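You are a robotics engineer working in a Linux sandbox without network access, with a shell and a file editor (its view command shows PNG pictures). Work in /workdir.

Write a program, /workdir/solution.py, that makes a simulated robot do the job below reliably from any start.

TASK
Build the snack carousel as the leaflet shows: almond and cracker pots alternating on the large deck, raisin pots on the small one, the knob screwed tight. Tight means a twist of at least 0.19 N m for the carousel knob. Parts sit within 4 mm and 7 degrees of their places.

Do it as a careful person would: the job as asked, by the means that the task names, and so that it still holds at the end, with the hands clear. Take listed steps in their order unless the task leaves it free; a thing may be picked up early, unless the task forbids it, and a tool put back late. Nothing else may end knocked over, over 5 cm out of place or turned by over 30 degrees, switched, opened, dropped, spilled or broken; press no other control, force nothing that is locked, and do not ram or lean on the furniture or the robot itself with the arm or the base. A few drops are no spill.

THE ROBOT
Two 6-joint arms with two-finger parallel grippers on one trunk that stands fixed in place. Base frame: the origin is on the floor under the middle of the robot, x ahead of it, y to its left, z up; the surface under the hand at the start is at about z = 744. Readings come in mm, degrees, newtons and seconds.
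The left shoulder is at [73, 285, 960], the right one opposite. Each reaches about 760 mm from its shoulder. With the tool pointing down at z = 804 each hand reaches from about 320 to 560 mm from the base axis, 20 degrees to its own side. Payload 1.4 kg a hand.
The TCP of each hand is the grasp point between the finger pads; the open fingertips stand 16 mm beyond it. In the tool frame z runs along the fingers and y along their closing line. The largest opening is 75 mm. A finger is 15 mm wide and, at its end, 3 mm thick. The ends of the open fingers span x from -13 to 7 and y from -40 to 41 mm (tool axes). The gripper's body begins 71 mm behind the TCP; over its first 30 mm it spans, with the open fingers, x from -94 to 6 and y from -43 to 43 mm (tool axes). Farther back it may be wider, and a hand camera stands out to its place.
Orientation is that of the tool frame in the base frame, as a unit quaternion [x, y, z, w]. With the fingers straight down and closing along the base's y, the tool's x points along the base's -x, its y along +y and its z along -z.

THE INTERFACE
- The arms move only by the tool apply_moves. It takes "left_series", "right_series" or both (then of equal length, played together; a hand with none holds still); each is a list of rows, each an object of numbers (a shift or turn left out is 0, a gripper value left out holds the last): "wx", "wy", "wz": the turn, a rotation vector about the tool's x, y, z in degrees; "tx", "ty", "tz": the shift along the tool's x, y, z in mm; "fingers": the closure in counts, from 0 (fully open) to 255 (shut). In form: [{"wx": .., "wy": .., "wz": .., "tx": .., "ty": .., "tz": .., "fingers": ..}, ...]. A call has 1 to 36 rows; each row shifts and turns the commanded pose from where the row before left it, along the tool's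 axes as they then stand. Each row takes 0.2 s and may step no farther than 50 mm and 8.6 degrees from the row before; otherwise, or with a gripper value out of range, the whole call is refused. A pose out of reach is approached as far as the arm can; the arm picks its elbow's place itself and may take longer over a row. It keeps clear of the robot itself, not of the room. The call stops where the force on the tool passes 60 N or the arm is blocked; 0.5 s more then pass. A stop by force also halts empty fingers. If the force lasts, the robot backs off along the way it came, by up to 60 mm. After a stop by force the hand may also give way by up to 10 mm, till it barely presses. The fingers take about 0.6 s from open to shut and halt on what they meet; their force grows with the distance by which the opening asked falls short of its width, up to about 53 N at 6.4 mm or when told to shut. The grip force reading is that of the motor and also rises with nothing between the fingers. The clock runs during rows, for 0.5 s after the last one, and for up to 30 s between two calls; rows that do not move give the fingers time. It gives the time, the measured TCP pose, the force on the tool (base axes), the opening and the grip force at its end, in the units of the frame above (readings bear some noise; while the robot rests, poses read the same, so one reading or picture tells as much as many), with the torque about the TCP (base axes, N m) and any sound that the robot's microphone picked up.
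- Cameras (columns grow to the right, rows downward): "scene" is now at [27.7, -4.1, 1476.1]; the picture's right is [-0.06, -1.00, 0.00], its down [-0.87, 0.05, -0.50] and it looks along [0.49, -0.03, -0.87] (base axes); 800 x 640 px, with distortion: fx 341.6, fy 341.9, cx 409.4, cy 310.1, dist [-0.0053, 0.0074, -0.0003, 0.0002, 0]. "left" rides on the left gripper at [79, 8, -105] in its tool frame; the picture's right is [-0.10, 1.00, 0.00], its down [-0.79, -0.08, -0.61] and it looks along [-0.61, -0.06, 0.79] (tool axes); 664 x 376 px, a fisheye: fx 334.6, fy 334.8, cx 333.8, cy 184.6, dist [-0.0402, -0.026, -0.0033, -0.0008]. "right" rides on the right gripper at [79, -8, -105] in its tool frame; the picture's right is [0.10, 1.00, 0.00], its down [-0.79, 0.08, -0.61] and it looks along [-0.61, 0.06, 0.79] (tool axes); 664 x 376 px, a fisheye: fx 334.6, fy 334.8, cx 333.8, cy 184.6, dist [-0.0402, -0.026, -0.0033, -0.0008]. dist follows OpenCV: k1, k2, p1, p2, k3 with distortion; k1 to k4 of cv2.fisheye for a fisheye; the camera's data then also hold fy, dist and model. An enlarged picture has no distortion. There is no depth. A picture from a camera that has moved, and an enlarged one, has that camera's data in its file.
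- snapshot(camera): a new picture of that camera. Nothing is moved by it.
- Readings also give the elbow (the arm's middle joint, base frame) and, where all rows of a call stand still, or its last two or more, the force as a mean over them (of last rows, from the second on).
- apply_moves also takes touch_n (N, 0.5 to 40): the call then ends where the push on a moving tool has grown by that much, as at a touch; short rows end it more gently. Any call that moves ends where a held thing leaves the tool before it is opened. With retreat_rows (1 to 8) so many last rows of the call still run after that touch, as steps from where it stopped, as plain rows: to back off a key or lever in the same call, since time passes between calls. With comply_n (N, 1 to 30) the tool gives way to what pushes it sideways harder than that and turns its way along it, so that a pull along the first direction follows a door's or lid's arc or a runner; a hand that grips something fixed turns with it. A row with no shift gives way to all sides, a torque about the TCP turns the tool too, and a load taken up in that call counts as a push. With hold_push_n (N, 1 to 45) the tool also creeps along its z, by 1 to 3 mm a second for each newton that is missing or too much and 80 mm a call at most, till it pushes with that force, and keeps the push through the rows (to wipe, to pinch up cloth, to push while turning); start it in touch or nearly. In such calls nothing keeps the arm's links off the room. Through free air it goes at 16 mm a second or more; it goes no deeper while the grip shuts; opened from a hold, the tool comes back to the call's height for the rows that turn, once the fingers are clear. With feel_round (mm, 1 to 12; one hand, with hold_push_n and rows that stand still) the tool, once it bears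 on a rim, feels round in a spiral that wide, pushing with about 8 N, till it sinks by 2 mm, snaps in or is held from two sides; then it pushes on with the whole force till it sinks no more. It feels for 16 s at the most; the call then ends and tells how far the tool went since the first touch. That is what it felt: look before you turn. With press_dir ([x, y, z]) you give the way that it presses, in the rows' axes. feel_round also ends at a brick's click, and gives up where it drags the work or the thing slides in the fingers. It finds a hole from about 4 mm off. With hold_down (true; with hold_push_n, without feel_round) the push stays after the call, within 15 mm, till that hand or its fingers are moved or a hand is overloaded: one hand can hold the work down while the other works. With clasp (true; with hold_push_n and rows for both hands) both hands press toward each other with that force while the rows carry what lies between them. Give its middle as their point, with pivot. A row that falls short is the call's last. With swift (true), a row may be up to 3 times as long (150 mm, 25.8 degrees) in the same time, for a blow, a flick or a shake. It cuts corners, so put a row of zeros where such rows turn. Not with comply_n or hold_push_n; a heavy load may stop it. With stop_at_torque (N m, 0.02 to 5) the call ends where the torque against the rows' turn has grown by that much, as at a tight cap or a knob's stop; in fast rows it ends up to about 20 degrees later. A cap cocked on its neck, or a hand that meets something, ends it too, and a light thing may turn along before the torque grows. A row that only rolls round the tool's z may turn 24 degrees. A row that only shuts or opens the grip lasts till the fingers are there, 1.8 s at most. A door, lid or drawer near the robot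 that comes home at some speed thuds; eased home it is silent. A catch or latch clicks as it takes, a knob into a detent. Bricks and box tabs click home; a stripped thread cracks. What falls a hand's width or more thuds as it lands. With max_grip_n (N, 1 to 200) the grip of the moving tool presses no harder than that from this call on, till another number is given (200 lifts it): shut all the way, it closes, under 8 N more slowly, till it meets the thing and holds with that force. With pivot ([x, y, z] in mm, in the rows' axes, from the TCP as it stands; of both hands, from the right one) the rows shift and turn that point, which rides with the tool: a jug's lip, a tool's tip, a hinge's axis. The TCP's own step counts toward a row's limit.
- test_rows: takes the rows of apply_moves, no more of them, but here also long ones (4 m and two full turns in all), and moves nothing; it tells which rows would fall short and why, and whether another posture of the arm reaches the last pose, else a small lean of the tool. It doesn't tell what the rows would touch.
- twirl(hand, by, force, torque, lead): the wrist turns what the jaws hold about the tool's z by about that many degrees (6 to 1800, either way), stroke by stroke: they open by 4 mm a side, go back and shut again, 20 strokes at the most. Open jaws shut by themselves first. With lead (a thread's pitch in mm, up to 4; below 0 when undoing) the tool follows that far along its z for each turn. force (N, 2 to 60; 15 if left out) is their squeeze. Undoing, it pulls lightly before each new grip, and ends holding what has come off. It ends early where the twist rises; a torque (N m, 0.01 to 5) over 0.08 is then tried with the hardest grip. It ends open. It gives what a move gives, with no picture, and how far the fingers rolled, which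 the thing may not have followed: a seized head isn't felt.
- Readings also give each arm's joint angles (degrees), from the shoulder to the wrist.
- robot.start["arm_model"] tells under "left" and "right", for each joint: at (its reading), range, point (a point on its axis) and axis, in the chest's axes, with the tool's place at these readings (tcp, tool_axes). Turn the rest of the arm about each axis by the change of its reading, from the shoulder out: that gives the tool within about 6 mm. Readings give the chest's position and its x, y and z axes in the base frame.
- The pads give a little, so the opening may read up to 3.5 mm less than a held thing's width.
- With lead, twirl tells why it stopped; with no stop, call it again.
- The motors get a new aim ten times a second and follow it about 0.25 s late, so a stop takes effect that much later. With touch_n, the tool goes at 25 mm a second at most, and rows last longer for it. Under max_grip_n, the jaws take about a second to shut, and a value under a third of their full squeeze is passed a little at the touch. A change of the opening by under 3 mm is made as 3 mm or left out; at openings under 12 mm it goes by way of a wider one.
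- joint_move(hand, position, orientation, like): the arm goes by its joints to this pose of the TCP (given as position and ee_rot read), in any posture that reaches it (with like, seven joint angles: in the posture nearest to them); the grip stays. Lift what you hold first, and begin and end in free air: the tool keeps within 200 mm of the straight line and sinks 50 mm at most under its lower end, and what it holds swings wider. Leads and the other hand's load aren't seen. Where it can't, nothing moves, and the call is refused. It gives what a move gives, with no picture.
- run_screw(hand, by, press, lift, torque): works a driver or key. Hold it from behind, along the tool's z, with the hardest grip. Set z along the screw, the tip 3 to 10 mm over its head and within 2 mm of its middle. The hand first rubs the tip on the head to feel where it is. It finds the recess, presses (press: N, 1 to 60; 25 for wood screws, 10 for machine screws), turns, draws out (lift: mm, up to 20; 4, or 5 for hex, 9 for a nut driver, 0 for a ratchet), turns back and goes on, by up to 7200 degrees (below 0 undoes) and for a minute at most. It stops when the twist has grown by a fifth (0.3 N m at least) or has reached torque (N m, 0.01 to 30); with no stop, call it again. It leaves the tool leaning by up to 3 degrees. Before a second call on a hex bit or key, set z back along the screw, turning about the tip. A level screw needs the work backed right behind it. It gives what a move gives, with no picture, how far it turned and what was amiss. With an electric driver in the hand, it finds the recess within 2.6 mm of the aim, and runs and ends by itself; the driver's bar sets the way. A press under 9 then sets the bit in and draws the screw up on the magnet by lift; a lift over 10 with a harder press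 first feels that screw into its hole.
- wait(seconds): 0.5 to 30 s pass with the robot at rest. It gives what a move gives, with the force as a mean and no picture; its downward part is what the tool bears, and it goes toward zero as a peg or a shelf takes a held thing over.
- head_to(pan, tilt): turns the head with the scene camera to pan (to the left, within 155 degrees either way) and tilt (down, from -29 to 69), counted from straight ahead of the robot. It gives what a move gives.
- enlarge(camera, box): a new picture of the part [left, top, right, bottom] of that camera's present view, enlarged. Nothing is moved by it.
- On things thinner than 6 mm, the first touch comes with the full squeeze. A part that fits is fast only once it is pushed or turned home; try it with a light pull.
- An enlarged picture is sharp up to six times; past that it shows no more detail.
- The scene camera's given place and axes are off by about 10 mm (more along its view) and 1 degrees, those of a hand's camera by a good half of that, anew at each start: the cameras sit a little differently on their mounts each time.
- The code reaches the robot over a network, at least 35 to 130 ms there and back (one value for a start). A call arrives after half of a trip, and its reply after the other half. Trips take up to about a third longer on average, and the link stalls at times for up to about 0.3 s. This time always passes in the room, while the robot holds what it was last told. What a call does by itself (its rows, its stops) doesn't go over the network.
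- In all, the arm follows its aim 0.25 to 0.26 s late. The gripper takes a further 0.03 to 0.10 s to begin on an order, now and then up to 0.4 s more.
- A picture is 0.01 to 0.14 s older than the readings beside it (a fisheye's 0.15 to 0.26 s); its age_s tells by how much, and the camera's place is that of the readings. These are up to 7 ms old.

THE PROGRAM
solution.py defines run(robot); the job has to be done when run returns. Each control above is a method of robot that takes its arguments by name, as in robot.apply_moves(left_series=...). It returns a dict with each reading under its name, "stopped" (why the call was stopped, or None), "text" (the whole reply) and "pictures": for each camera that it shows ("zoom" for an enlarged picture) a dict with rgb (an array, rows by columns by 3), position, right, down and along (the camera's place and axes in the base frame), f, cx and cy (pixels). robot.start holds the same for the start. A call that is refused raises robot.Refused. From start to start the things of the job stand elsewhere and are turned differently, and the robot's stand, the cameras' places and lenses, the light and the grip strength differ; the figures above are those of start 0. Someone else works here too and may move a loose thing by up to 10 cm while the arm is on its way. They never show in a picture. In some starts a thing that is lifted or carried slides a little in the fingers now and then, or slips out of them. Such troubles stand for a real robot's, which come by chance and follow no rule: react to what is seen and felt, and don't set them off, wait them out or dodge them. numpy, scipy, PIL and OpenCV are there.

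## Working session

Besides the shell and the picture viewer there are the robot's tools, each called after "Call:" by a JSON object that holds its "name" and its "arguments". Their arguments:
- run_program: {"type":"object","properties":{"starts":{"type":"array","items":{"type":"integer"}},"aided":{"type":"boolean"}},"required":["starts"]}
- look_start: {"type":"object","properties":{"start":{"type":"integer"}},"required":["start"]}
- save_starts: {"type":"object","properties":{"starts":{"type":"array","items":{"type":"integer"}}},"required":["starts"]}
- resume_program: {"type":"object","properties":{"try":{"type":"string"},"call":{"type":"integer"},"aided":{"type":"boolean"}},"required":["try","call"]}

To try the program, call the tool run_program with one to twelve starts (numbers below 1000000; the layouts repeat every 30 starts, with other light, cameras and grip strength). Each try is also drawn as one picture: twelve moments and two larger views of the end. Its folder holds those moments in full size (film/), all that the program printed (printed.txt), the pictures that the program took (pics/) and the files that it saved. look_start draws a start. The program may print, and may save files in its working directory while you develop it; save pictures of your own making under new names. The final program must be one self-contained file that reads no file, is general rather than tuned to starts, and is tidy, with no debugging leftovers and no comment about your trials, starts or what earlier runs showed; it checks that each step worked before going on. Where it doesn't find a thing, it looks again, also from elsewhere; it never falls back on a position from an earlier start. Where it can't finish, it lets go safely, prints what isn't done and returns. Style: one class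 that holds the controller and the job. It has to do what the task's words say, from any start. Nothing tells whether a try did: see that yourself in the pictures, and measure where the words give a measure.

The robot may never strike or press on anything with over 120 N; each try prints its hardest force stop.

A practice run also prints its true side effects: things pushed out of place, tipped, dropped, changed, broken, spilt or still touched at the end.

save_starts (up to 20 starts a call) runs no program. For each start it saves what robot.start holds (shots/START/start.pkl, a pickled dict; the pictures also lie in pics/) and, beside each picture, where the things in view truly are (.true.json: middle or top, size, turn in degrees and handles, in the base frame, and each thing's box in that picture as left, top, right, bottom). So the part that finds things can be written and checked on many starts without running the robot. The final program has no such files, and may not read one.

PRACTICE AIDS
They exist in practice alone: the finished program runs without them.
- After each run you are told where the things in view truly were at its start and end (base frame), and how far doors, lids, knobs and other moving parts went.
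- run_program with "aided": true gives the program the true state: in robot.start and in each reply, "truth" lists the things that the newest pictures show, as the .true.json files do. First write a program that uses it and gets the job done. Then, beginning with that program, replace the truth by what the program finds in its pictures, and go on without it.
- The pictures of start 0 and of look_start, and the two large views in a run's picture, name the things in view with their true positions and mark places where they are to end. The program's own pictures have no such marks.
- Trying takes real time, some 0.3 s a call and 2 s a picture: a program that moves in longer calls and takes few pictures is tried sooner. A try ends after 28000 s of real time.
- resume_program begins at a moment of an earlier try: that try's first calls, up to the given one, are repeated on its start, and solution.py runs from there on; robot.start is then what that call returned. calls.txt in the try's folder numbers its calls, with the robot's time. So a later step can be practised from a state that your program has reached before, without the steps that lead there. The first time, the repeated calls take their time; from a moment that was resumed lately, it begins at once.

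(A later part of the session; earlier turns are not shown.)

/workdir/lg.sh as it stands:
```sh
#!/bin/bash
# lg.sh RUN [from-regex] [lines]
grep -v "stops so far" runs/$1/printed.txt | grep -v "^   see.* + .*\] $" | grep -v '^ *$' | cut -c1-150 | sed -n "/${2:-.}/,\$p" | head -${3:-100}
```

Call:
{"name": "run_program", "arguments": {"starts": [60,66,70,76,80,83,86]}}

```text
start 60: the program ran to its end; ended at 1466 s after 759 calls; force stops 0; side effects: none; picture: runs/021_start60/film.png
truly, at the start (base frame, mm): thrust bearing middle [370.0, -185.0, 758.0], turned -45.0 degrees; large deck middle [369.0, 238.0, 771.0], turned 172.0 degrees; almond pot middle [549.0, -137.0, 781.0], turned -126.0 degrees; cracker pot middle [531.0, -228.0, 781.0], turned 44.0 degrees; almond pot middle [390.0, -403.0, 781.0], turned 57.0 degrees; cracker pot middle [586.0, -303.0, 777.0], turned 163.0 degrees; almond pot middle [462.0, -233.0, 781.0], turned -116.0 degrees; cracker pot middle [426.0, -100.0, 777.0], turned -88.0 degrees; long spacer middle [394.0, -238.0, 772.0], turned -86.0 degrees; small deck middle [516.0, 486.0, 769.0], turned -49.0 degrees; raisin pot middle [553.0, -380.0, 775.0], turned 156.0 degrees; raisin pot middle [462.0, -313.0, 775.0], turned 91.0 degrees; raisin pot middle [466.0, -454.0, 775.0], turned -56.0 degrees; short spacer middle [347.0, -49.0, 753.0], turned 43.0 degrees; brass collar middle [393.0, -464.0, 757.0], turned 157.0 degrees; carousel knob middle [553.0, -473.0, 772.0], turned 112.0 degrees
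truly, at the end (base frame, mm): large deck middle [463.0, 26.0, 795.0], turned 72.0 degrees; almond pot middle [478.0, -38.0, 813.0], turned 159.0 degrees; cracker pot middle [414.0, -17.0, 813.0], turned -154.0 degrees; almond pot middle [400.0, 47.0, 813.0], turned -38.0 degrees; cracker pot middle [450.0, 91.0, 813.0], turned -53.0 degrees; small deck middle [463.0, 26.0, 867.0], turned -50.0 degrees; raisin pot middle [427.0, -6.0, 880.0], turned 101.0 degrees; raisin pot middle [455.0, 73.0, 880.0], turned -102.0 degrees; raisin pot middle [507.0, 9.0, 880.0], turned -68.0 degrees; short spacer middle [462.0, 26.0, 892.0], turned -40.0 degrees; brass collar middle [462.0, 26.0, 905.0], turned -107.0 degrees; carousel knob middle [463.0, 26.0, 930.0], turned -57.0 degrees
 at its place, check the raisin pot, which is not seen at its place
                                                                                                                                                                                                                                                                                                                                                                                                                                                                                                                                                                                                                                                                                                                                                                                                                                                                                                                                                                                                                                                                                                                                                                                                                                                                                                                                                                                                                                                                                                                                                                                                     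                                                                                                                                                                                                                                                                                                                                                                                                                                                                                                                                                                                                                                                                                                                                                                                                                                                                                           
END t 1465.8 real 2781 cpu 141

start 66: the program ran to its end; ended at 1656 s after 986 calls; force stops 0; side effects: none; picture: runs/021_start66/film.png
truly, at the start (base frame, mm): thrust bearing middle [464.0, -193.0, 762.0], turned 136.0 degrees; large deck middle [457.0, 289.0, 775.0], turned -70.0 degrees; almond pot middle [564.0, -130.0, 785.0], turned -2.0 degrees; cracker pot middle [378.0, -212.0, 782.0], turned -6.0 degrees; almond pot middle [509.0, -435.0, 785.0], turned -19.0 degrees; cracker pot middle [615.0, -271.0, 780.0], turned 12.0 degrees; almond pot middle [613.0, -198.0, 781.0], turned -101.0 degrees; cracker pot middle [500.0, -52.0, 780.0], turned -9.0 degrees; long spacer middle [613.0, -70.0, 767.0], turned -15.0 degrees; small deck middle [465.0, 530.0, 774.0], turned -128.0 degrees; raisin pot middle [583.0, -458.0, 778.0], turned -9.0 degrees; raisin pot middle [491.0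, -276.0, 778.0], turned -82.0 degrees; raisin pot middle [489.0, -350.0, 778.0], turned -42.0 degrees; short spacer middle [396.0, -84.0, 761.0], turned 64.0 degrees; brass collar middle [608.0, -361.0, 752.0], turned -83.0 degrees; carousel knob middle [412.0, -436.0, 775.0], turned 20.0 degrees
truly, at the end (base frame, mm): large deck middle [509.0, 51.0, 798.0], turned 165.0 degrees; almond pot middle [462.0, 98.0, 816.0], turned -110.0 degrees; cracker pot middle [556.0, 4.0, 816.0], turned 113.0 degrees; cracker pot middle [445.0, 33.0, 816.0], turned 20.0 degrees; almond pot middle [493.0, -13.0, 816.0], turned -74.0 degrees; cracker pot middle [526.0, 115.0, 816.0], turned 151.0 degrees; small deck middle [508.0, 51.0, 871.0], turned -81.0 degrees; raisin pot middle [462.0, 44.0, 884.0], turned 49.0 degrees; raisin pot middle [526.0, 97.0, 884.0], turned 93.0 degrees; raisin pot middle [539.0, 14.0, 884.0], turned 9.0 degrees; short spacer middle [508.0, 51.0, 895.0], turned 88.0 degrees; brass collar middle [508.0, 51.0, 908.0], turned -46.0 degrees; carousel knob middle [508.0, 51.0, 934.0], turned 26.0 degrees
1  -4.6   0.6] gap 2.7
The carousel is built and its knob is tight.
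                                                                                                                                                                                                                                                                                                                                                                                                                                                                                                                                                                                                                                                                                                                                                                                                                                                                                                                                                                                                                                                                                                                                                                                                                                                                                                                                                                                                                                                                                                                                                                                                                                                                                                                                                                                                                                                                                                                                                                                                                                                                                                                                                                                                                                                                                                                                                                                                                                                                                                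
END t 1655.9 real 4280 cpu 111

start 70: the program ran to its end; ended at 2648 s after 1217 calls; force stops 0; side effects: none; picture: runs/021_start70/film.png
truly, at the start (base frame, mm): thrust bearing middle [507.0, -177.0, 750.0], turned -40.0 degrees; large deck middle [559.0, 173.0, 762.0], turned 176.0 degrees; almond pot middle [667.0, -141.0, 769.0], turned -49.0 degrees; cracker pot middle [564.0, -395.0, 773.0], turned 36.0 degrees; almond pot middle [657.0, -418.0, 773.0], turned 120.0 degrees; cracker pot middle [657.0, -344.0, 773.0], turned 80.0 degrees; almond pot middle [482.0, -98.0, 764.0], turned -12.0 degrees; cracker pot middle [588.0, -194.0, 773.0], turned -160.0 degrees; long spacer middle [500.0, -384.0, 763.0], turned 156.0 degrees; small deck middle [600.0, 453.0, 761.0], turned -154.0 degrees; raisin pot middle [698.0, -554.0, 757.0], turned -50.0 degrees; raisin pot middle [574.0, -296.0, 766.0], turned 156.0 degrees; raisin pot middle [440.0, -457.0, 754.0], turned -90.0 degrees; short spacer middle [520.0, -318.0, 753.0], turned -65.0 degrees; brass collar middle [484.0, -511.0, 747.0], turned 170.0 degrees; carousel knob middle [547.0, -497.0, 763.0], turned 68.0 degrees
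truly, at the end (base frame, mm): large deck middle [645.0, -29.0, 786.0], turned -90.0 degrees; almond pot middle [612.0, 29.0, 804.0], turned -146.0 degrees; cracker pot middle [678.0, 29.0, 804.0], turned -69.0 degrees; almond pot middle [612.0, -86.0, 804.0], turned 170.0 degrees; cracker pot middle [578.0, -28.0, 804.0], turned 115.0 degrees; cracker pot middle [679.0, -86.0, 804.0], turned -29.0 degrees; small deck middle [646.0, -29.0, 859.0], turned -62.0 degrees; raisin pot middle [647.0, 18.0, 873.0], turned -32.0 degrees; raisin pot middle [686.0, -55.0, 873.0], turned -132.0 degrees; raisin pot middle [603.0, -51.0, 873.0], turned -37.0 degrees; short spacer middle [646.0, -29.0, 884.0], turned 39.0 degrees; brass collar middle [646.0, -29.0, 897.0], turned -169.0 degrees; carousel knob middle [646.0, -29.0, 923.0], turned -75.0 degrees
no knob is in sight
Not done: put on the knob, screw the knob tight
                                                                                                                                                                                                                                                                                                                                                                                                                                                                                                                                                                                                                                                                                                                                                                                                                                                                                                                                                                                                                                                                                                                                                                                                                                                                                                                                                                                                                                                                                                                             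                                                                                                                                                                                                                                                                                                                                                                                                                                                                                                                                                                                                                                                                                                                                                                                                                                                                                                                                                                   
END t 2647.8 real 4072 cpu 665

start 76: the program ran to its end; ended at 1434 s after 699 calls; force stops 0; side effects: none; picture: runs/021_start76/film.png
truly, at the start (base frame, mm): thrust bearing middle [368.0, -195.0, 757.0], turned 179.0 degrees; large deck middle [422.0, 248.0, 769.0], turned -82.0 degrees; almond pot middle [596.0, -115.0, 779.0], turned 112.0 degrees; cracker pot middle [568.0, -199.0, 781.0], turned -88.0 degrees; almond pot middle [559.0, -401.0, 781.0], turned -124.0 degrees; cracker pot middle [544.0, -295.0, 781.0], turned 84.0 degrees; almond pot middle [466.0, -222.0, 781.0], turned -116.0 degrees; cracker pot middle [460.0, -143.0, 781.0], turned -156.0 degrees; long spacer middle [452.0, -85.0, 762.0], turned -130.0 degrees; small deck middle [399.0, 479.0, 767.0], turned -65.0 degrees; raisin pot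 middle [554.0, -489.0, 774.0], turned -130.0 degrees; raisin pot middle [472.0, -300.0, 774.0], turned -76.0 degrees; raisin pot middle [351.0, -473.0, 765.0], turned 33.0 degrees; short spacer middle [366.0, -137.0, 760.0], turned -28.0 degrees; brass collar middle [499.0, -473.0, 755.0], turned 100.0 degrees; carousel knob middle [475.0, -398.0, 771.0], turned 96.0 degrees
truly, at the end (base frame, mm): large deck middle [466.0, 26.0, 795.0], turned -165.0 degrees; almond pot middle [485.0, -41.0, 814.0], turned -140.0 degrees; cracker pot middle [449.0, 93.0, 814.0], turned -133.0 degrees; almond pot middle [398.0, 45.0, 814.0], turned -88.0 degrees; cracker pot middle [416.0, -23.0, 814.0], turned 157.0 degrees; almond pot middle [516.0, 75.0, 814.0], turned 119.0 degrees; small deck middle [468.0, 25.0, 872.0], turned 67.0 degrees; raisin pot middle [428.0, -6.0, 886.0], turned -24.0 degrees; raisin pot middle [461.0, 75.0, 886.0], turned 88.0 degrees; raisin pot middle [514.0, 6.0, 886.0], turned -139.0 degrees; short spacer middle [466.0, 25.0, 898.0], turned 24.0 degrees; brass collar middle [467.0, 25.0, 912.0], turned -141.0 degrees; carousel knob middle [467.0, 25.0, 939.0], turned 76.0 degrees
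 2.6
Not done: check the raisin pot, which is not seen at its place
                                                                                                                                                                                                                                                                                                                                                                                                                                                                                                                                                                                                                                                                                                                                                                                                                                                                                                                                                                                                                                                                                                                                                                                                                                                                                                                                                                                                                                                                                                                                                                                                                                                                                                                                                                                                                                                                                                                                                                                                                                                                                                                                                                                                                                                                                                                                                                                                                            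                                                                    
END t 1433.6 real 2547 cpu 185

start 80: the program ran to its end; ended at 1546 s after 595 calls; force stops 0; side effects: none; picture: runs/021_start80/film.png
truly, at the start (base frame, mm): thrust bearing middle [448.0, -75.0, 750.0], turned -89.0 degrees; large deck middle [486.0, 336.0, 764.0], turned -75.0 degrees; almond pot middle [668.0, -91.0, 775.0], turned 9.0 degrees; cracker pot middle [683.0, -164.0, 760.0], turned -88.0 degrees; almond pot middle [534.0, -361.0, 776.0], turned 25.0 degrees; cracker pot middle [437.0, -200.0, 776.0], turned 149.0 degrees; almond pot middle [528.0, -157.0, 776.0], turned -119.0 degrees; cracker pot middle [528.0, -20.0, 775.0], turned 94.0 degrees; long spacer middle [607.0, -36.0, 766.0], turned -53.0 degrees; small deck middle [452.0, 566.0, 762.0], turned -81.0 degrees; raisin pot middle [499.0, -436.0, 769.0], turned -7.0 degrees; raisin pot middle [519.0, -259.0, 769.0], turned 46.0 degrees; raisin pot middle [442.0, -369.0, 769.0], turned -63.0 degrees; short spacer middle [438.0, -6.0, 747.0], turned -13.0 degrees; brass collar middle [601.0, -369.0, 749.0], turned -35.0 degrees; carousel knob middle [629.0, -448.0, 766.0], turned -100.0 degrees
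truly, at the end (base frame, mm): thrust bearing middle [537.0, 84.0, 765.0], turned -95.0 degrees; large deck middle [486.0, 336.0, 764.0], turned -75.0 degrees; almond pot middle [668.0, -91.0, 775.0], turned 9.0 degrees; cracker pot middle [683.0, -164.0, 760.0], turned -88.0 degrees; almond pot middle [534.0, -361.0, 776.0], turned 25.0 degrees; cracker pot middle [437.0, -200.0, 776.0], turned 149.0 degrees; almond pot middle [528.0, -157.0, 776.0], turned -119.0 degrees; cracker pot middle [528.0, -19.0, 775.0], turned 94.0 degrees; long spacer middle [607.0, -36.0, 766.0], turned -53.0 degrees; small deck middle [452.0, 566.0, 762.0], turned -81.0 degrees; raisin pot middle [499.0, -436.0, 769.0], turned -7.0 degrees; raisin pot middle [519.0, -259.0, 769.0], turned 46.0 degrees; raisin pot middle [442.0, -369.0, 769.0], turned -63.0 degrees; short spacer middle [438.0, -6.0, 747.0], turned -13.0 degrees; brass collar middle [601.0, -369.0, 749.0], turned -35.0 degrees; carousel knob middle [629.0, -448.0, 766.0], turned -100.0 degrees
rt spacer, put on the collar, put on the knob, screw the knob tight
                                                                                                                                                                                                                                                                                                                                                                                                                                                                                                                                                                                                                                                                                                                                                                                                                                                                                                                                                                                                                                                                                                                                                                                                                                                                                                                       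                                                                                                                                                                                                                                                                                                                                                                                                                                                                                                                                                                                                                                                                                                                                                                                                                                                                                                                                                                                                                                                                                                                                                                         
END t 1546.0 real 1867 cpu 653

start 83: the program ran to its end; ended at 1435 s after 737 calls; force stops 0; side effects: none; picture: runs/021_start83/film.png
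truly, at the start (base frame, mm): thrust bearing middle [363.0, 19.0, 744.0], turned -86.0 degrees; large deck middle [447.0, 297.0, 766.0], turned -67.0 degrees; almond pot middle [546.0, -97.0, 776.0], turned 3.0 degrees; cracker pot middle [604.0, -246.0, 772.0], turned 76.0 degrees; almond pot middle [557.0, -328.0, 776.0], turned 123.0 degrees; cracker pot middle [331.0, -218.0, 761.0], turned 98.0 degrees; almond pot middle [479.0, -178.0, 776.0], turned -117.0 degrees; cracker pot middle [475.0, -101.0, 776.0], turned -157.0 degrees; long spacer middle [523.0, -44.0, 757.0], turned -167.0 degrees; small deck middle [430.0, 539.0, 764.0], turned 62.0 degrees; raisin pot middle [417.0, -385.0, 769.0], turned -98.0 degrees; raisin pot middle [468.0, -43.0, 760.0], turned 177.0 degrees; raisin pot middle [470.0, -317.0, 769.0], turned -151.0 degrees; short spacer middle [370.0, -55.0, 746.0], turned 175.0 degrees; brass collar middle [442.0, -441.0, 751.0], turned 127.0 degrees; carousel knob middle [524.0, -499.0, 757.0], turned 98.0 degrees
truly, at the end (base frame, mm): large deck middle [483.0, 71.0, 790.0], turned 169.0 degrees; almond pot middle [549.0, 92.0, 809.0], turned 134.0 degrees; cracker pot middle [536.0, 25.0, 809.0], turned -178.0 degrees; almond pot middle [471.0, 4.0, 809.0], turned 170.0 degrees; cracker pot middle [419.0, 49.0, 809.0], turned -76.0 degrees; almond pot middle [433.0, 117.0, 809.0], turned -75.0 degrees; cracker pot middle [498.0, 138.0, 809.0], turned -124.0 degrees; small deck middle [483.0, 71.0, 865.0], turned 161.0 degrees; raisin pot middle [435.0, 60.0, 879.0], turned -26.0 degrees; raisin pot middle [517.0, 33.0, 879.0], turned 60.0 degrees; raisin pot middle [500.0, 117.0, 879.0], turned 44.0 degrees; short spacer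 middle [482.0, 70.0, 891.0], turned 145.0 degrees; brass collar middle [483.0, 71.0, 904.0], turned -174.0 degrees; carousel knob middle [524.0, -499.0, 757.0], turned 98.0 degrees
knob suits its seat
Not done: put on the knob, screw the knob tight
                                                                                                                                                                                                                                                                                                                                                                                                                                                                                                                                                                                                                                                                                                                                                                                                                                                                                                                                                                                                                                                                                                                                                                                                                                                                                                                                                                                                                                                                                                                                                                                                                                                                                                                                                                                                                                                                                                                                                                                                                                                                                                                                                                                                                                      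                                                                                                                                                                                                                                                          
END t 1385.0 real 1984 cpu 318

start 86: the program ran to its end; ended at 1563 s after 793 calls; force stops 0; side effects: none; picture: runs/021_start86/film.png
truly, at the start (base frame, mm): thrust bearing middle [401.0, -93.0, 748.0], turned -167.0 degrees; large deck middle [463.0, 182.0, 770.0], turned 108.0 degrees; almond pot middle [596.0, -172.0, 781.0], turned -51.0 degrees; cracker pot middle [599.0, -270.0, 781.0], turned 45.0 degrees; almond pot middle [411.0, -399.0, 777.0], turned 17.0 degrees; cracker pot middle [607.0, -350.0, 781.0], turned 85.0 degrees; almond pot middle [526.0, -277.0, 781.0], turned -115.0 degrees; cracker pot middle [519.0, -198.0, 781.0], turned -155.0 degrees; long spacer middle [586.0, -408.0, 771.0], turned 111.0 degrees; small deck middle [405.0, 416.0, 768.0], turned 111.0 degrees; raisin pot middle [554.0, -606.0, 762.0], turned 9.0 degrees; raisin pot middle [437.0, -237.0, 774.0], turned -77.0 degrees; raisin pot middle [612.0, -499.0, 774.0], turned -16.0 degrees; short spacer middle [524.0, -140.0, 751.0], turned -92.0 degrees; brass collar middle [499.0, -423.0, 756.0], turned -161.0 degrees; carousel knob middle [505.0, -488.0, 771.0], turned 152.0 degrees
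truly, at the end (base frame, mm): large deck middle [521.0, -30.0, 796.0], turned 178.0 degrees; almond pot middle [458.0, -63.0, 815.0], turned -25.0 degrees; cracker pot middle [461.0, 8.0, 815.0], turned -174.0 degrees; almond pot middle [524.0, 41.0, 815.0], turned 167.0 degrees; cracker pot middle [520.0, -101.0, 815.0], turned -162.0 degrees; almond pot middle [581.0, -67.0, 815.0], turned 70.0 degrees; small deck middle [522.0, -30.0, 873.0], turned -119.0 degrees; raisin pot middle [478.0, -4.0, 888.0], turned 26.0 degrees; raisin pot middle [565.0, -5.0, 888.0], turned 12.0 degrees; raisin pot middle [523.0, -80.0, 888.0], turned 48.0 degrees; short spacer middle [521.0, -31.0, 900.0], turned 2.0 degrees; brass collar middle [521.0, -31.0, 914.0], turned -82.0 degrees; carousel knob middle [521.0, -31.0, 941.0], turned 137.0 degrees
 2.9
Not done: check the raisin pot, which is not seen at its place
                                                                                                                                                                                                                                                                                                                                                                                                                                                                                                                                                                                                                                                                                                                                                                                                                                                                                                                                                                                                                                                                                                                                                                                                                                                                                                                                                                                                                                                                                                                                    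                                                                                                                                                                                                                                                                                                                                                                                                                                                                                                                                                                                                                                                                                                                                                                                                                                                                                                                                                            
END t 1562.8 real 2877 cpu 167
```

```bash
cd /workdir && for s in 60 66 70 76 80 83 86; do echo "== $s"; grep -E "Trouble|Not done|!!|lost|Traceback" runs/021_start$s/printed.txt | cut -c1-170 | head -30; done
```

```text
== 60
   !! call 118 the right forearm leant on something, up to 6 N [223.6, 336.8, 1167.4] [430.0, -98.2, 804.8] 233.1
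   !! call 119 the right forearm leant on something, up to 5 N [223.7, 336.7, 1167.4] [431.0, -97.5, 804.0] 233.9
   !! call 121 the right forearm leant on something, up to 4 N [223.6, 336.8, 1167.4] [430.7, -98.2, 804.6] 237.2
   lost cracker pot [ 536.1 -230.2  777. ]
Trouble (pot): something is not where it was
   !! call 723 stopped in row 36 (left hand): the torque grew by the amount asked; the commanded pose is  [459.4, 19.3, 926.3] [212.0, -341.8, 1159.8] 1421.8
   !! call 740 stopped in row 4 (left hand): the torque grew by the amount asked; the commanded pose is n [455.7, 19.1, 936.3] [212.0, -341.7, 1159.7] 1446.1
Not done: check the raisin pot, which is not seen at its place, check the raisin pot, which is not seen at its place, check the raisin pot, which is not seen at its place
== 66
   !! call 658 stopped in row 23 (left hand): the torque grew by the amount asked; the commanded pose is  [513.4, 48.7, 932.9] [209.9, -341.9, 1164.0] 1253.3
   !! call 677 stopped in row 5 (left hand): the torque grew by the amount asked; the commanded pose is n [513.4, 46.4, 931.6] [209.9, -342.0, 1164.0] 1278.1
   !! call 694 stopped in row 4 (left hand): the torque grew by the amount asked; the commanded pose is n [511.2, 46.4, 933.7] [210.0, -341.7, 1164.0] 1299.8
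   !! call 715 stopped in row 4 (left hand): the torque grew by the amount asked; the commanded pose is n [510.1, 45.9, 936.2] [210.0, -341.9, 1164.0] 1323.7
   !! call 734 stopped in row 4 (left hand): the torque grew by the amount asked; the commanded pose is n [512.4, 48.2, 935.3] [210.0, -341.7, 1164.0] 1346.3
   !! call 750 stopped in row 4 (left hand): the torque grew by the amount asked; the commanded pose is n [510.4, 49.0, 936.4] [210.0, -341.7, 1164.0] 1366.4
   !! call 770 stopped in row 3 (left hand): the torque grew by the amount asked; the commanded pose is n [511.9, 49.6, 938.4] [210.0, -341.7, 1164.0] 1389.4
   !! call 788 stopped in row 3 (left hand): the torque grew by the amount asked; the commanded pose is n [512.8, 50.9, 938.4] [210.0, -341.7, 1164.0] 1410.6
   !! call 804 stopped in row 3 (left hand): the torque grew by the amount asked; the commanded pose is n [513.3, 51.1, 937.8] [210.0, -341.7, 1164.0] 1431.0
   !! call 824 stopped in row 3 (left hand): the torque grew by the amount asked; the commanded pose is n [513.6, 51.9, 937.1] [210.0, -341.9, 1164.0] 1454.5
   !! call 843 stopped in row 3 (left hand): the torque grew by the amount asked; the commanded pose is n [514.0, 52.4, 936.5] [210.0, -341.7, 1164.0] 1476.8
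   !! call 860 stopped in row 3 (left hand): the torque grew by the amount asked; the commanded pose is n [513.4, 52.8, 938.0] [210.0, -341.7, 1164.0] 1497.8
   !! call 881 stopped in row 3 (left hand): the torque grew by the amount asked; the commanded pose is n [513.7, 52.3, 937.0] [210.0, -341.7, 1164.0] 1521.3
Trouble (tightening): the knob does not get tight
   !! call 915 stopped in row 4 (left hand): the torque grew by the amount asked; the commanded pose is n [515.8, 53.6, 938.1] [210.0, -341.7, 1164.0] 1566.6
   !! call 934 stopped in row 3 (left hand): the torque grew by the amount asked; the commanded pose is n [516.5, 52.4, 937.9] [210.0, -341.7, 1164.0] 1589.1
   !! call 950 stopped in row 3 (left hand): the torque grew by the amount asked; the commanded pose is n [517.5, 52.5, 939.3] [210.0, -341.9, 1164.0] 1609.3
   !! call 971 stopped in row 21 (left hand): the torque grew by the amount asked; the commanded pose is  [511.0, 52.9, 916.0] [210.1, -341.5, 1164.0] 1638.7
== 70
Trouble (pot): the cracker pot does not sit at its place
Trouble (collar): something is not where it was
   !! call 848 stopped in row 13 (right hand): the torque grew by the amount asked; the commanded pose is [221.6, 339.0, 1171.8] [603.9, -22.2, 906.9] 1530.2
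   !! call 850 stopped in row 13 (right hand): the arm was blocked; the commanded pose is now the measure [222.0, 339.1, 1171.4] [602.5, -23.0, 906.6] 1534.8
Trouble (tightening): stopped in row 13 (right hand): the arm was blocked; the commanded pose is now the measured one
Trouble (tightening): the knob is not on the post
Trouble (knob): no knob is in sight
Trouble (knob): no knob is in sight
Trouble (knob): no knob is in sight
Trouble (knob): no knob is in sight
Trouble (knob): no knob is in sight
Trouble (knob): no knob is in sight
Not done: put on the knob, screw the knob tight
== 76
   !! call 684 stopped in row 26 (left hand): the torque grew by the amount asked; the commanded pose is  [464.3, 26.6, 943.3] [220.6, -352.4, 1174.5] 1415.9
Not done: check the raisin pot, which is not seen at its place
== 80
Trouble (large deck): what is in the way cannot be moved
Trouble (large deck): what is in the way cannot be moved
Trouble (large deck): what is in the way cannot be moved
Trouble (large deck): what is in the way cannot be moved
Trouble (large deck): what is in the way cannot be moved
Trouble (large deck): what is in the way cannot be moved
Trouble (large deck): what is in the way cannot be moved
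Trouble (large deck): what is in the way cannot be moved
Not done: put on the large deck, put on the pot, put on the pot, put on the pot, put on the pot, put on the pot, put on the pot, put on the long spacer, put on the small 
== 83
   lost raisin pot [341.5  10.8 762.9]
Trouble (pot): something is not where it was
Trouble (pot): the fingers missed the raisin pot
Trouble (knob): no grip on the knob suits its seat
Trouble (knob): no grip on the knob suits its seat
Trouble (knob): no grip on the knob suits its seat
Trouble (knob): no grip on the knob suits its seat
Trouble (knob): no grip on the knob suits its seat
Trouble (knob): no grip on the knob suits its seat
Trouble (knob): no grip on the knob suits its seat
Trouble (knob): no grip on the knob suits its seat
Not done: put on the knob, screw the knob tight
== 86
Trouble (pot): something is not where it was
   !! call 774 stopped in row 26 (right hand): the torque grew by the amount asked; the commanded pose is [227.3, 345.2, 1171.5] [516.9, -27.6, 959.7] 1541.7
Not done: check the raisin pot, which is not seen at its place
```

View /workdir/runs/021_start70/film.png

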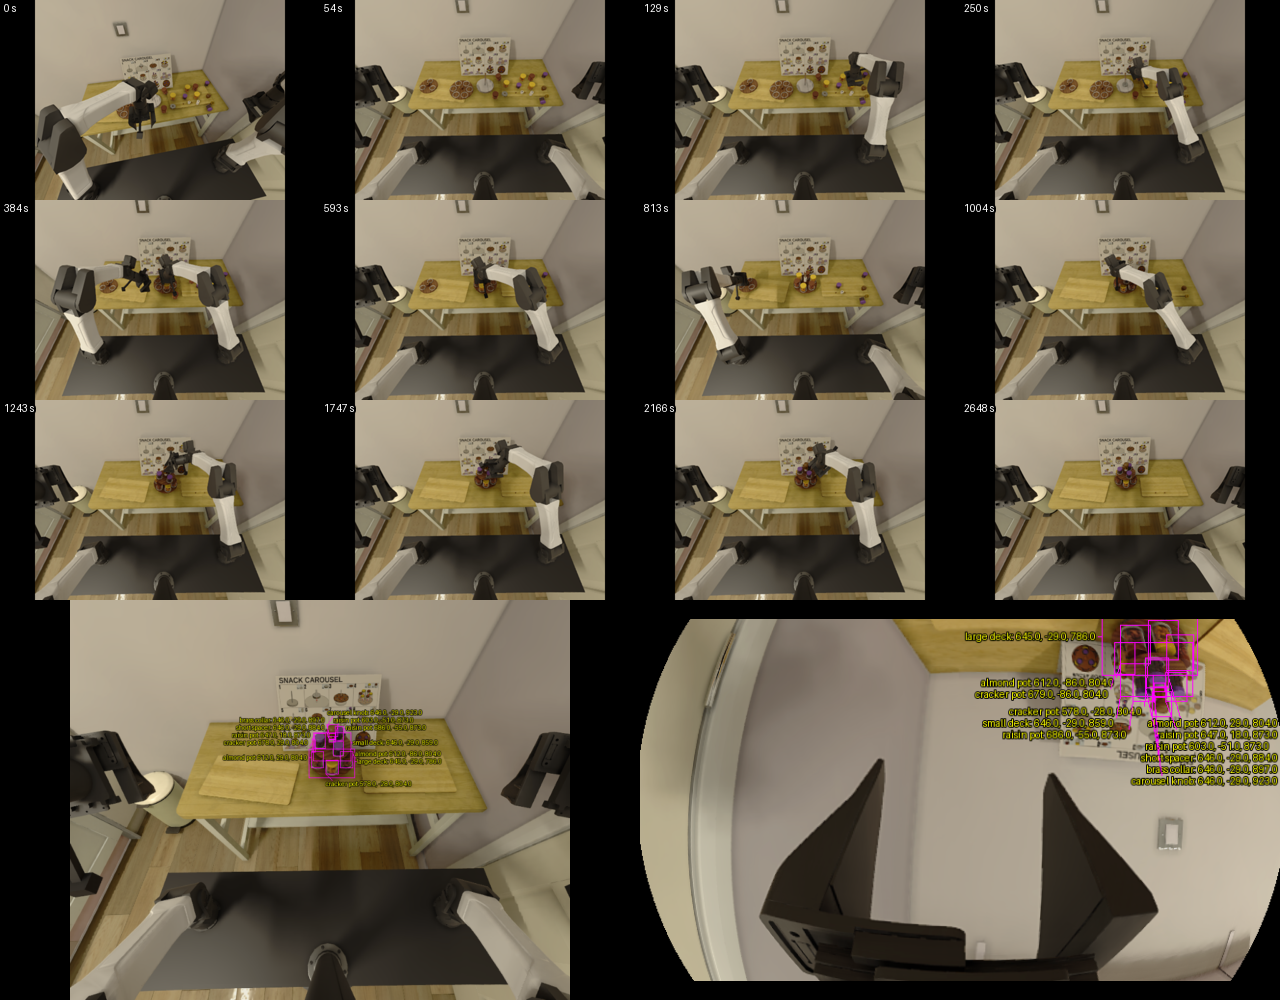

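```bash
cd /workdir && ./lg.sh 021_start70 "STEP knob" 110
```

```text
STEP knob 0 call 653 t 1157.4
 plan right knob [ 560. -494.  768.] tilt 0 lean -50 hold 0 cost 4.3 take 3.8 stops 0 seat
  closed 35.5/36.3 [0.4 0.2 0.5]
   hold 669+0.86/0.4 672+0.75/0.7 666+0.80/0.7 [ 0.6  0.8 -1.3] [ 0.2  0.8 -0.3]
   peck [-2.8  4.8] [2.2 7.  1.1]
   peck [-0.5 -0.3] [-0.4 -1.1 -3.8]
   first 29.99884063006178 67.5
   sank [ 4.7 -0.2  0.1] [-0.3  0.2  0.1] [ 2.4 -0.8  0.4]
STEP None 0 call 684 t 1213.5
   strokes right 112.5 70.00000000000001
   knob 688 0.80 [ 5.5 -1.3  0.1] gap 9.8
   knob 691 0.83 [ 1.1 -0.8  0.1] gap 9.9
   knob 694 0.79 [-6.9  0.1  3.7] gap 13.6
   stroke gap 13.6 turned 112 [ 0.9  1.3  0.6 -0.3  0.   0.5] [-28. -16.   2.] [-1.4 -0.2  4.8]
   knob 703 0.80 [-0.2 -0.4 -0.7] gap 12.5
   stroke gap 12.5 turned 112 [ 1.4 -1.6 -0.9 -0.6 -0.1  0.3] [-43.  15.  12.] [4.  1.1 4.6]
   stroke gap 12.0 turned 112 [ 0.4 -3.3 -0.1 -0.  -0.5 -0.7] [ 0. -8.  8.] [-1.4 -3.8  5.2]
   knob 718 0.75 [ 1.2 -1.4 -1.7] gap 9.9
   knob 721 0.79 [-3.6 -0.6  0.3] gap 10.1
   stroke gap 10.1 turned 112 [ 0.  -0.3 -0.3 -0.3 -0.3  0.3] [-35. -17.   5.] [-0.6 -0.7  5.1]
   knob 730 0.84 [-0.4 -0.1 -0.3] gap 9.4
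   stroke gap 9.4 turned 112 [ 1.6  1.9  2.3 -0.6 -0.5  0.2] [-53.   4.   9.] [-1.5 -3.3  7.4]
   stroke gap 8.9 turned 112 [ 1.3  2.8  2.1 -0.  -0.6  0.9] [-27. -10.   4.] [-1.5 -1.8  6.1]
   knob 745 0.79 [ 3.6  2.2 -0.3] gap 8.2
   knob 748 0.84 [-2.6  0.5  0.2] gap 8.4
   stroke gap 8.4 turned 112 [-0.2  0.4 -1.2  0.  -0.5 -0.3] [ 9. -6.  1.] [-0.4 -0.8  5.4]
   knob 757 0.83 [ 0.6  0.2 -0. ] gap 7.8
   stroke gap 7.8 turned 112 [ 0.6  0.1  1.  -0.3 -0.6 -0.3] [-36. -15.   3.] [ 0.7 -0.3  5.8]
   stroke gap 7.4 turned 112 [ 2.4 -2.2  1.5 -0.5 -0.6 -0.4] [-50. -19.  -4.] [-0.7 -0.5  5.9]
   knob 771 0.81 [ 1.5  1.3 -0. ] gap 6.9
   knob 774 0.83 [-2.4 -1.1  0.5] gap 7.4
   stroke gap 7.4 turned 112 [ 0.3 -0.1 -0.5 -0.2 -0.4 -0.4] [-23. -17.   3.] [3.2 4.3 5.1]
   knob 783 0.83 [ 0.3 -0.1 -0. ] gap 6.9
   stroke gap 6.9 turned 112 [ 0.5  0.8 -0.2  0.1 -0.3 -0. ] [ -7. -11.   9.] [-5.2 -5.2  5.5]
   stroke gap 6.4 turned 112 [-1.   2.6 -1.6  0.2 -0.1  0.1] [ 5. -5.  5.] [-0.8 -0.4  6.1]
   knob 798 0.80 [ 3.1  1.9 -0.1] gap 5.8
   knob 801 0.86 [-2.3  0.1  0.3] gap 6.1
   stroke gap 6.1 turned 112 [ 0.1  1.  -2.8 -0.1  0.1  0.4] [-14.  -8.   6.] [-3.1 -3.   5.6]
   knob 810 0.83 [ 0.6  1.  -0.1] gap 5.6
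   stroke gap 5.6 turned 112 [ 0.3 -0.4  2.2 -0.2 -0.7  0.1] [-39. -17.   8.] [-0.4 -1.2  5.2]
   stroke gap 5.1 turned 112 [ 0.4  1.2 -2.1 -0.2 -0.1  0.2] [ -5. -10.   6.] [-2.5 -3.3  6.3]
   knob 825 0.78 [ 3.2  1.5 -0. ] gap 4.6
   knob 828 0.82 [-2.6 -0.1  0.6] gap 5.2
   stroke gap 5.2 turned 112 [-1.8  2.4 -2.3 -0.2  0.1  0.2] [3. 2. 7.] [0.8 0.1 7.3]
   knob 837 0.84 [ 1.3  1.4 -0.2] gap 4.5
   stroke gap 4.5 turned 112 [-2.5 -1.4 -0.9 -0.4 -0.4 -0.8] [ 22. -22.   7.] [-3.2 -2.7 23.5]
   !! call 848 stopped in row 13 (right hand): the torque grew by the amount asked; the commanded pose is [221.6, 339.0, 1171.8] [603.9, -22.2, 906.9]
   !! call 850 stopped in row 13 (right hand): the arm was blocked; the commanded pose is now the measure [222.0, 339.1, 1171.4] [602.5, -23.0, 906.6]
Trouble (tightening): stopped in row 13 (right hand): the arm was blocked; the commanded pose is now the measured one
STEP None 1 call 851 t 1535.7
   strokes left 112.5 70.00000000000001
   knob 860 0.89 [ 2.2 -0.2  0.1] gap 3.9
   knob 863 0.87 [ 0.2 -0.1  0.2] gap 4.2
Trouble (tightening): the knob is not on the post
STEP knob 2 call 866 t 1562.2
   see 875 + raisin pot 0.32/0.94 [ 1.1 -0.4  0.8] low 0.32 raisin pot
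   see 881 + raisin pot 0.42/0.94 [ 0.4 -0.6 -0.8] low 0.42 raisin pot
   see 887 + raisin pot 0.40/0.86 [-0.3 -0.  -0.5] low 0.40 raisin pot
  find knob 0.55/0
  find knob 0.54/0
  find knob 0.51/0
  find knob 0.55/0
  find knob 0.54/0
  find knob 0.51/0
  find knob 0.55/0
  find knob 0.54/0
  find knob 0.51/0
   see 890 + cracker pot 0.39/0.53 [0.1 0.4 0.2] low 0.46 raisin pot
   see 893 - cracker pot 0.00/0.00 [0. 0. 0.] 
   see 896 - cracker pot 0.00/0.00 [0. 0. 0.] 
   see 899 + cracker pot 0.28/0.38 [-0.  -0.9  0.4] low 0.29 raisin pot
   see 902 + cracker pot 0.00/0.00 [-0.3  0.4 -1.3] low 0.54 raisin pot
   see 905 - cracker pot 0.00/0.00 [0. 0. 0.] 
   see 908 + cracker pot 0.40/0.33 [0.4 1.4 0.6] low 0.32 raisin pot
   see 911 - cracker pot 0.00/0.00 [0. 0. 0.] 
  find knob 
  find knob 0.64/0
  find knob 0.50/0
  find knob 
  find knob 0.64/0
  find knob 0.50/0
  find knob 
  find knob 0.64/0
  find knob 0.50/0
   see 914 + raisin pot 0.23/0.80 [-1.8  1.3  1.2] low 0.23 raisin pot
   see 917 + raisin pot 0.36/0.94 [ 1.1 -1.1  0.4] low 0.36 raisin pot
   see 920 + raisin pot 0.37/0.73 [ 0.4 -0.   0.2] low 0.24 raisin pot
   see 923 + raisin pot 0.36/0.93 [ 0.2 -0.4 -0.3] low 0.36 raisin pot
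  find knob 
  find knob 0.53/0
  find knob 0.62/180 0.61/180
  find knob 
  find knob 0.53/0
  find knob 0.62/180 0.61/180
  find knob 
  find knob 0.53/0
  find knob 0.62/180 0.61/180
Trouble (knob): no knob is in sight
STEP knob 3 call 923 t 1715.4
   see 932 + raisin pot 0.31/0.60 [-0.1  0.2  0.1] low 0.22 raisin pot
   see 935 + raisin pot 0.27/0.94 [ 0.5 -0.1  0.3] low 0.13 raisin pot
   see 938 + raisin pot 0.45/0.68 [-0.2 -0.1 -0.6] low 0.43 raisin pot
   see 944 + raisin pot 0.46/0.93 [0.3 0.  0. ] low 0.41 raisin pot
  find knob 
  find knob 0.56/0
  find knob 
  find knob 
  find knob 0.56/0
  find knob 
  find knob 
```

```bash
cd /workdir && ./lg.sh 021_start66 "STEP knob" 150 | grep -v '!!'
```

```text
STEP knob 0 call 504 t 932.5
 plan right knob [ 429. -441.  768.] tilt 0 lean -40 hold 0 cost 4.2 take 3.6 stops 0 seat
  closed 35.0/36.0 [-1.1  0.  -1.3]
   hold 518+0.83/0.5 521+0.84/0.5 515+0.86/0.7 [ 0.8  0.2 -1.6] [ 0.1 -2.8 -0.1]
   peck [-3.3  4.4] [-3.  5. -0.]
   peck [-0.5 -0.4] [ 0.1  0.3 -5.1]
   first 29.999120830963278 60.0
   sank [ 1.4  0.  -0.6] [ 0.  -0.1  0. ] [-2.6 -2.1 -1. ]
STEP None 0 call 532 t 985.0
   strokes left 142.5 65.0
   knob 537 0.82 [0.  1.4 0. ] gap 7.6
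   knob 540 0.83 [-0.   0.1  0.3] gap 8.0
   knob 543 0.85 [-0.1 -0.6  0.2] gap 8.1
   stroke gap 8.1 turned 142 [-1.2  0.4 -2.9  0.5 -0.1  0. ] [7. 0. 4.] [-2.3 -1.3  6.2]
   knob 551 0.85 [0.4 0.3 0.3] gap 7.8
   stroke gap 7.8 turned 142 [-1.4  0.3 -1.5  0.4 -0.1  0.1] [-7.  4.  2.] [-3.   1.1  4.5]
   stroke gap 7.2 turned 142 [-1.5 -0.1 -1.1  0.2 -0.6 -0.2] [-6. -6.  0.] [-5.1  0.9  5.7]
   knob 566 0.82 [-0.2  0.6  0.3] gap 6.9
   knob 569 0.82 [ 0.1 -0.2  0.1] gap 7.0
   stroke gap 7.0 turned 142 [-1.3  0.4 -0.3  0.  -0.3 -0.1] [-7. 10.  1.] [ 0.9 -0.6  5.6]
   knob 578 0.84 [ 0.  -0.2  0.1] gap 6.5
   stroke gap 6.5 turned 142 [-1.7 -0.1  0.1  0.1 -0.2 -0. ] [-6.  1.  7.] [-7.6  1.9  6.1]
   stroke gap 5.9 turned 142 [-1.6 -0.  -2.9  0.7 -0.2 -0.1] [ -7. -12.   3.] [-4.6  1.1  5. ]
   knob 593 0.82 [-0.1  0.6  0.3] gap 5.7
   knob 596 0.82 [ 0.1 -0.5  0.2] gap 5.9
   stroke gap 5.9 turned 142 [-1.8 -0.8  3.1 -0.4  0.2 -0.2] [ 1. -2.  0.] [-3.   0.9  6.1]
   knob 605 0.84 [ 0.3  0.4 -0.1] gap 5.2
   stroke gap 5.2 turned 142 [-2.  -0.2 -1.2  0.4 -0.   0.1] [-10. -12.   1.] [-2.7  0.9  5. ]
   stroke gap 4.6 turned 142 [-3.6 -1.2 -7.8  1.2  0.9 -0.1] [-9. -4.  6.] [-2.7 -0.6 20.4]
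   knob 621 0.84 [-0.1  0.3  0.3] gap 4.4
   knob 624 0.83 [ 0.1 -0.7  0.1] gap 4.5
   stroke gap 4.5 turned 142 [-3.6 -0.8 -9.5  1.8  0.7 -0.1] [-9. -7.  6.] [-3.4 -1.1 19.3]
   knob 634 0.82 [-0.3  0.3  0.1] gap 4.0
   stroke gap 4.0 turned 142 [-3.3 -1.4 -9.   1.8  0.8 -0. ] [-12.  -6.   2.] [-2.  -0.6 19.7]
   stroke gap 3.4 turned 142 [-3.6 -0.3 -9.   1.4  0.7 -0.2] [-24.  10.   1.] [-2.5 -0.2 19.5]
   knob 651 0.84 [-0.2  0.5  0.3] gap 3.1
   knob 654 0.85 [ 0.  -0.2  0.1] gap 3.2
      wrench [36. 34. 23. 20. 20. -2. -4.  4.] [ -6.5   0.6 -21.8   1.8   3.4   0.2]
   stroke gap 3.2 turned 93 [ -6.5   0.6 -21.8   1.8   3.4   0.2] [ 2. -7.  4.] [ 4.8 -4.6 15.7]
   knob 673 0.80 [-0.6 -0.3  0.1] gap 2.9
      wrench [26. 34. 14. 20. 32. 11. 26. 20.] [  0.7   1.3 -29.1  -0.7   3.2  -0.3]
   stroke gap 2.9 turned 24 [  0.7   1.3 -29.1  -0.7   3.2  -0.3] [ 7. 27. 20.] [ 9.4 -2.4 13.9]
      wrench [42. 19. 31. 16. 21.  6. 14.  5.] [ -1.1   1.4 -20.8  -0.2   2.5  -0. ]
   stroke gap 2.8 turned 22 [ -1.1   1.4 -20.8  -0.2   2.5  -0. ] [ 0. -4.  5.] [ 3.9  0.1 16.8]
   knob 708 0.84 [-0.2  1.   0.4] gap 3.1
   knob 711 0.83 [ 0.1  0.7 -0.3] gap 2.8
      wrench [50. 29. 24.  3. 17. -1.  9.  7.] [ -0.6   0.5 -20.2  -0.2   2.4  -0.6]
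   stroke gap 2.8 turned 22 [ -0.6   0.5 -20.2  -0.2   2.4  -0.6] [ 2. -1.  7.] [ 5.2 -1.5 16.6]
   knob 730 0.84 [ 0.1  0.6 -0. ] gap 2.7
      wrench [28. 29. 23.  5. 17.  9. 13. 12.] [ -0.1   0.7 -19.9   0.2   2.5  -0.1]
   stroke gap 2.7 turned 21 [ -0.1   0.7 -19.9   0.2   2.5  -0.1] [-5. -4. 12.] [ 4.7 -0.4 16.7]
      wrench [33. 36. 20. 20. 25. 27. 12. 22.] [ -5.1   3.3 -10.6   1.4   1.5   0.1]
   stroke gap 2.6 turned 20 [ -5.1   3.3 -10.6   1.4   1.5   0.1] [  6. -17.  22.] [-0.6 -0.6 18.1]
   knob 764 0.82 [1.  3.4 0.3] gap 2.8
   knob 767 0.83 [ 0.4  0.3 -0.2] gap 2.6
      wrench [41. 38. 19. 31.  8.  3.  3.  7.] [ -0.8   0.4 -14.    0.3   1.8   0.1]
   stroke gap 2.6 turned 19 [ -0.8   0.4 -14.    0.3   1.8   0.1] [  1. -20.   7.] [ 2.3 -1.5 16.9]
   knob 785 0.84 [ 0.1 -0.1  0. ] gap 2.6
      wrench [26. 25. 27. 39.  5.  2.  1. -7.] [ -1.1   0.3 -14.    0.2   1.8  -0.3]
   stroke gap 2.6 turned 18 [ -1.1   0.3 -14.    0.2   1.8  -0.3] [ 4. -4. -7.] [ 3.3 -1.4 19. ]
      wrench [35. 32. 48.  1. -9.  1.  9. 12.] [ -0.7   0.4 -14.6   0.1   1.4  -0.1]
   stroke gap 2.5 turned 19 [ -0.7   0.4 -14.6   0.1   1.4  -0.1] [ 9. -5. 12.] [ 2.2 -1.  18.3]
   knob 818 0.81 [ 0.3 -0.3  0.4] gap 2.8
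   knob 821 0.81 [ 0.4  1.4 -0.2] gap 2.6
      wrench [32. 28. 37.  4.  1.  5.  6. 18.] [ -0.4   1.3 -15.1   0.    1.4   0.3]
   stroke gap 2.6 turned 20 [ -0.4   1.3 -15.1   0.    1.4   0.3] [ 9. -7. 18.] [ 4.5 -3.7 17.6]
   knob 839 0.83 [0.3 0.1 0.1] gap 2.6
      wrench [31. 18. 26.  3.  2.  8.  2. 15.] [ -0.1   0.5 -19.4  -0.3   2.2  -0.3]
   stroke gap 2.6 turned 19 [ -0.1   0.5 -19.4  -0.3   2.2  -0.3] [ 4. -7. 15.] [ 4.  -2.4 15.6]
      wrench [18. 31.  4. -8. -4. 15. 19. 11.] [ -0.6  -0.4 -14.   -0.2   1.5  -0.2]
   stroke gap 2.5 turned 20 [ -0.6  -0.4 -14.   -0.2   1.5  -0.2] [ -3. -15.  11.] [ 2.2  1.  16.6]
   knob 874 0.80 [-0.2  0.3  0.5] gap 3.0
   knob 877 0.84 [ 0.5  0.2 -0.4] gap 2.6
      wrench [ 27.  12.  29.  10. -10.  13.  17.  18.] [ -1.3  -0.8 -17.8  -0.3   1.8  -0.2]
   stroke gap 2.6 turned 19 [ -1.3  -0.8 -17.8  -0.3   1.8  -0.2] [ 3. -9. 18.] [ 3.4 -1.  16.6]
   knob 895 0.79 [-0.8 -1.1  0.5] gap 3.0
Trouble (tightening): the knob does not get tight
STEP None 1 call 896 t 1538.2
   strokes left 142.5 54.99999999999998
   knob 905 0.79 [ 0.8  0.5 -0.5] gap 2.5
   knob 908 0.84 [-0.  -0.1  0.3] gap 2.8
   knob 911 0.85 [ 0.4  0.5 -0.2] gap 2.6
      wrench [24.  5.  0.  9. 17. 12.  9. 15.] [ -0.5  -0.  -15.2  -0.3   1.5   0.4]
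   stroke gap 2.6 turned 23 [ -0.5  -0.  -15.2  -0.3   1.5   0.4] [ -7. -15.  15.] [ 3.  -1.2 17.6]
   knob 930 0.87 [0.5 0.1 0. ] gap 2.6
      wrench [36. 24.  8.  0. 12. 18.  6. 17.] [ -0.5  -0.2 -14.3  -1.    1.    0.4]
   stroke gap 2.6 turned 21 [ -0.5  -0.2 -14.3  -1.    1.    0.4] [  4. -10.  17.] [ 3.  -1.9 16.8]
      wrench [42. 35. -3.  0. 10. 18. 21.  4.] [  0.5   0.1 -13.8  -0.3   0.7   0.7]
   stroke gap 2.5 turned 19 [  0.5   0.1 -13.8  -0.3   0.7   0.7] [  1. -13.   4.] [ 4.5 -0.4 16.8]
   knob 964 0.85 [ 1.  -0.2  0.3] gap 2.8
   knob 967 0.86 [-0.2  0.2 -0.3] gap 2.5
      wrench [44. 45. 60. 66.] [-14.4  -2.9 -30.6   1.    5.7   1.8]
   stroke gap 2.5 turned 82 [-14.4  -2.9 -30.6   1.    5.7   1.8] [  4. -13.  66.] [ 1.6 -5.7 14.2]
   knob 981 0.88 [-10.1  -4.6   0.6] gap 2.7
The carousel is built and its knob is tight.
END t 1655.9 real 4280 cpu 111
```

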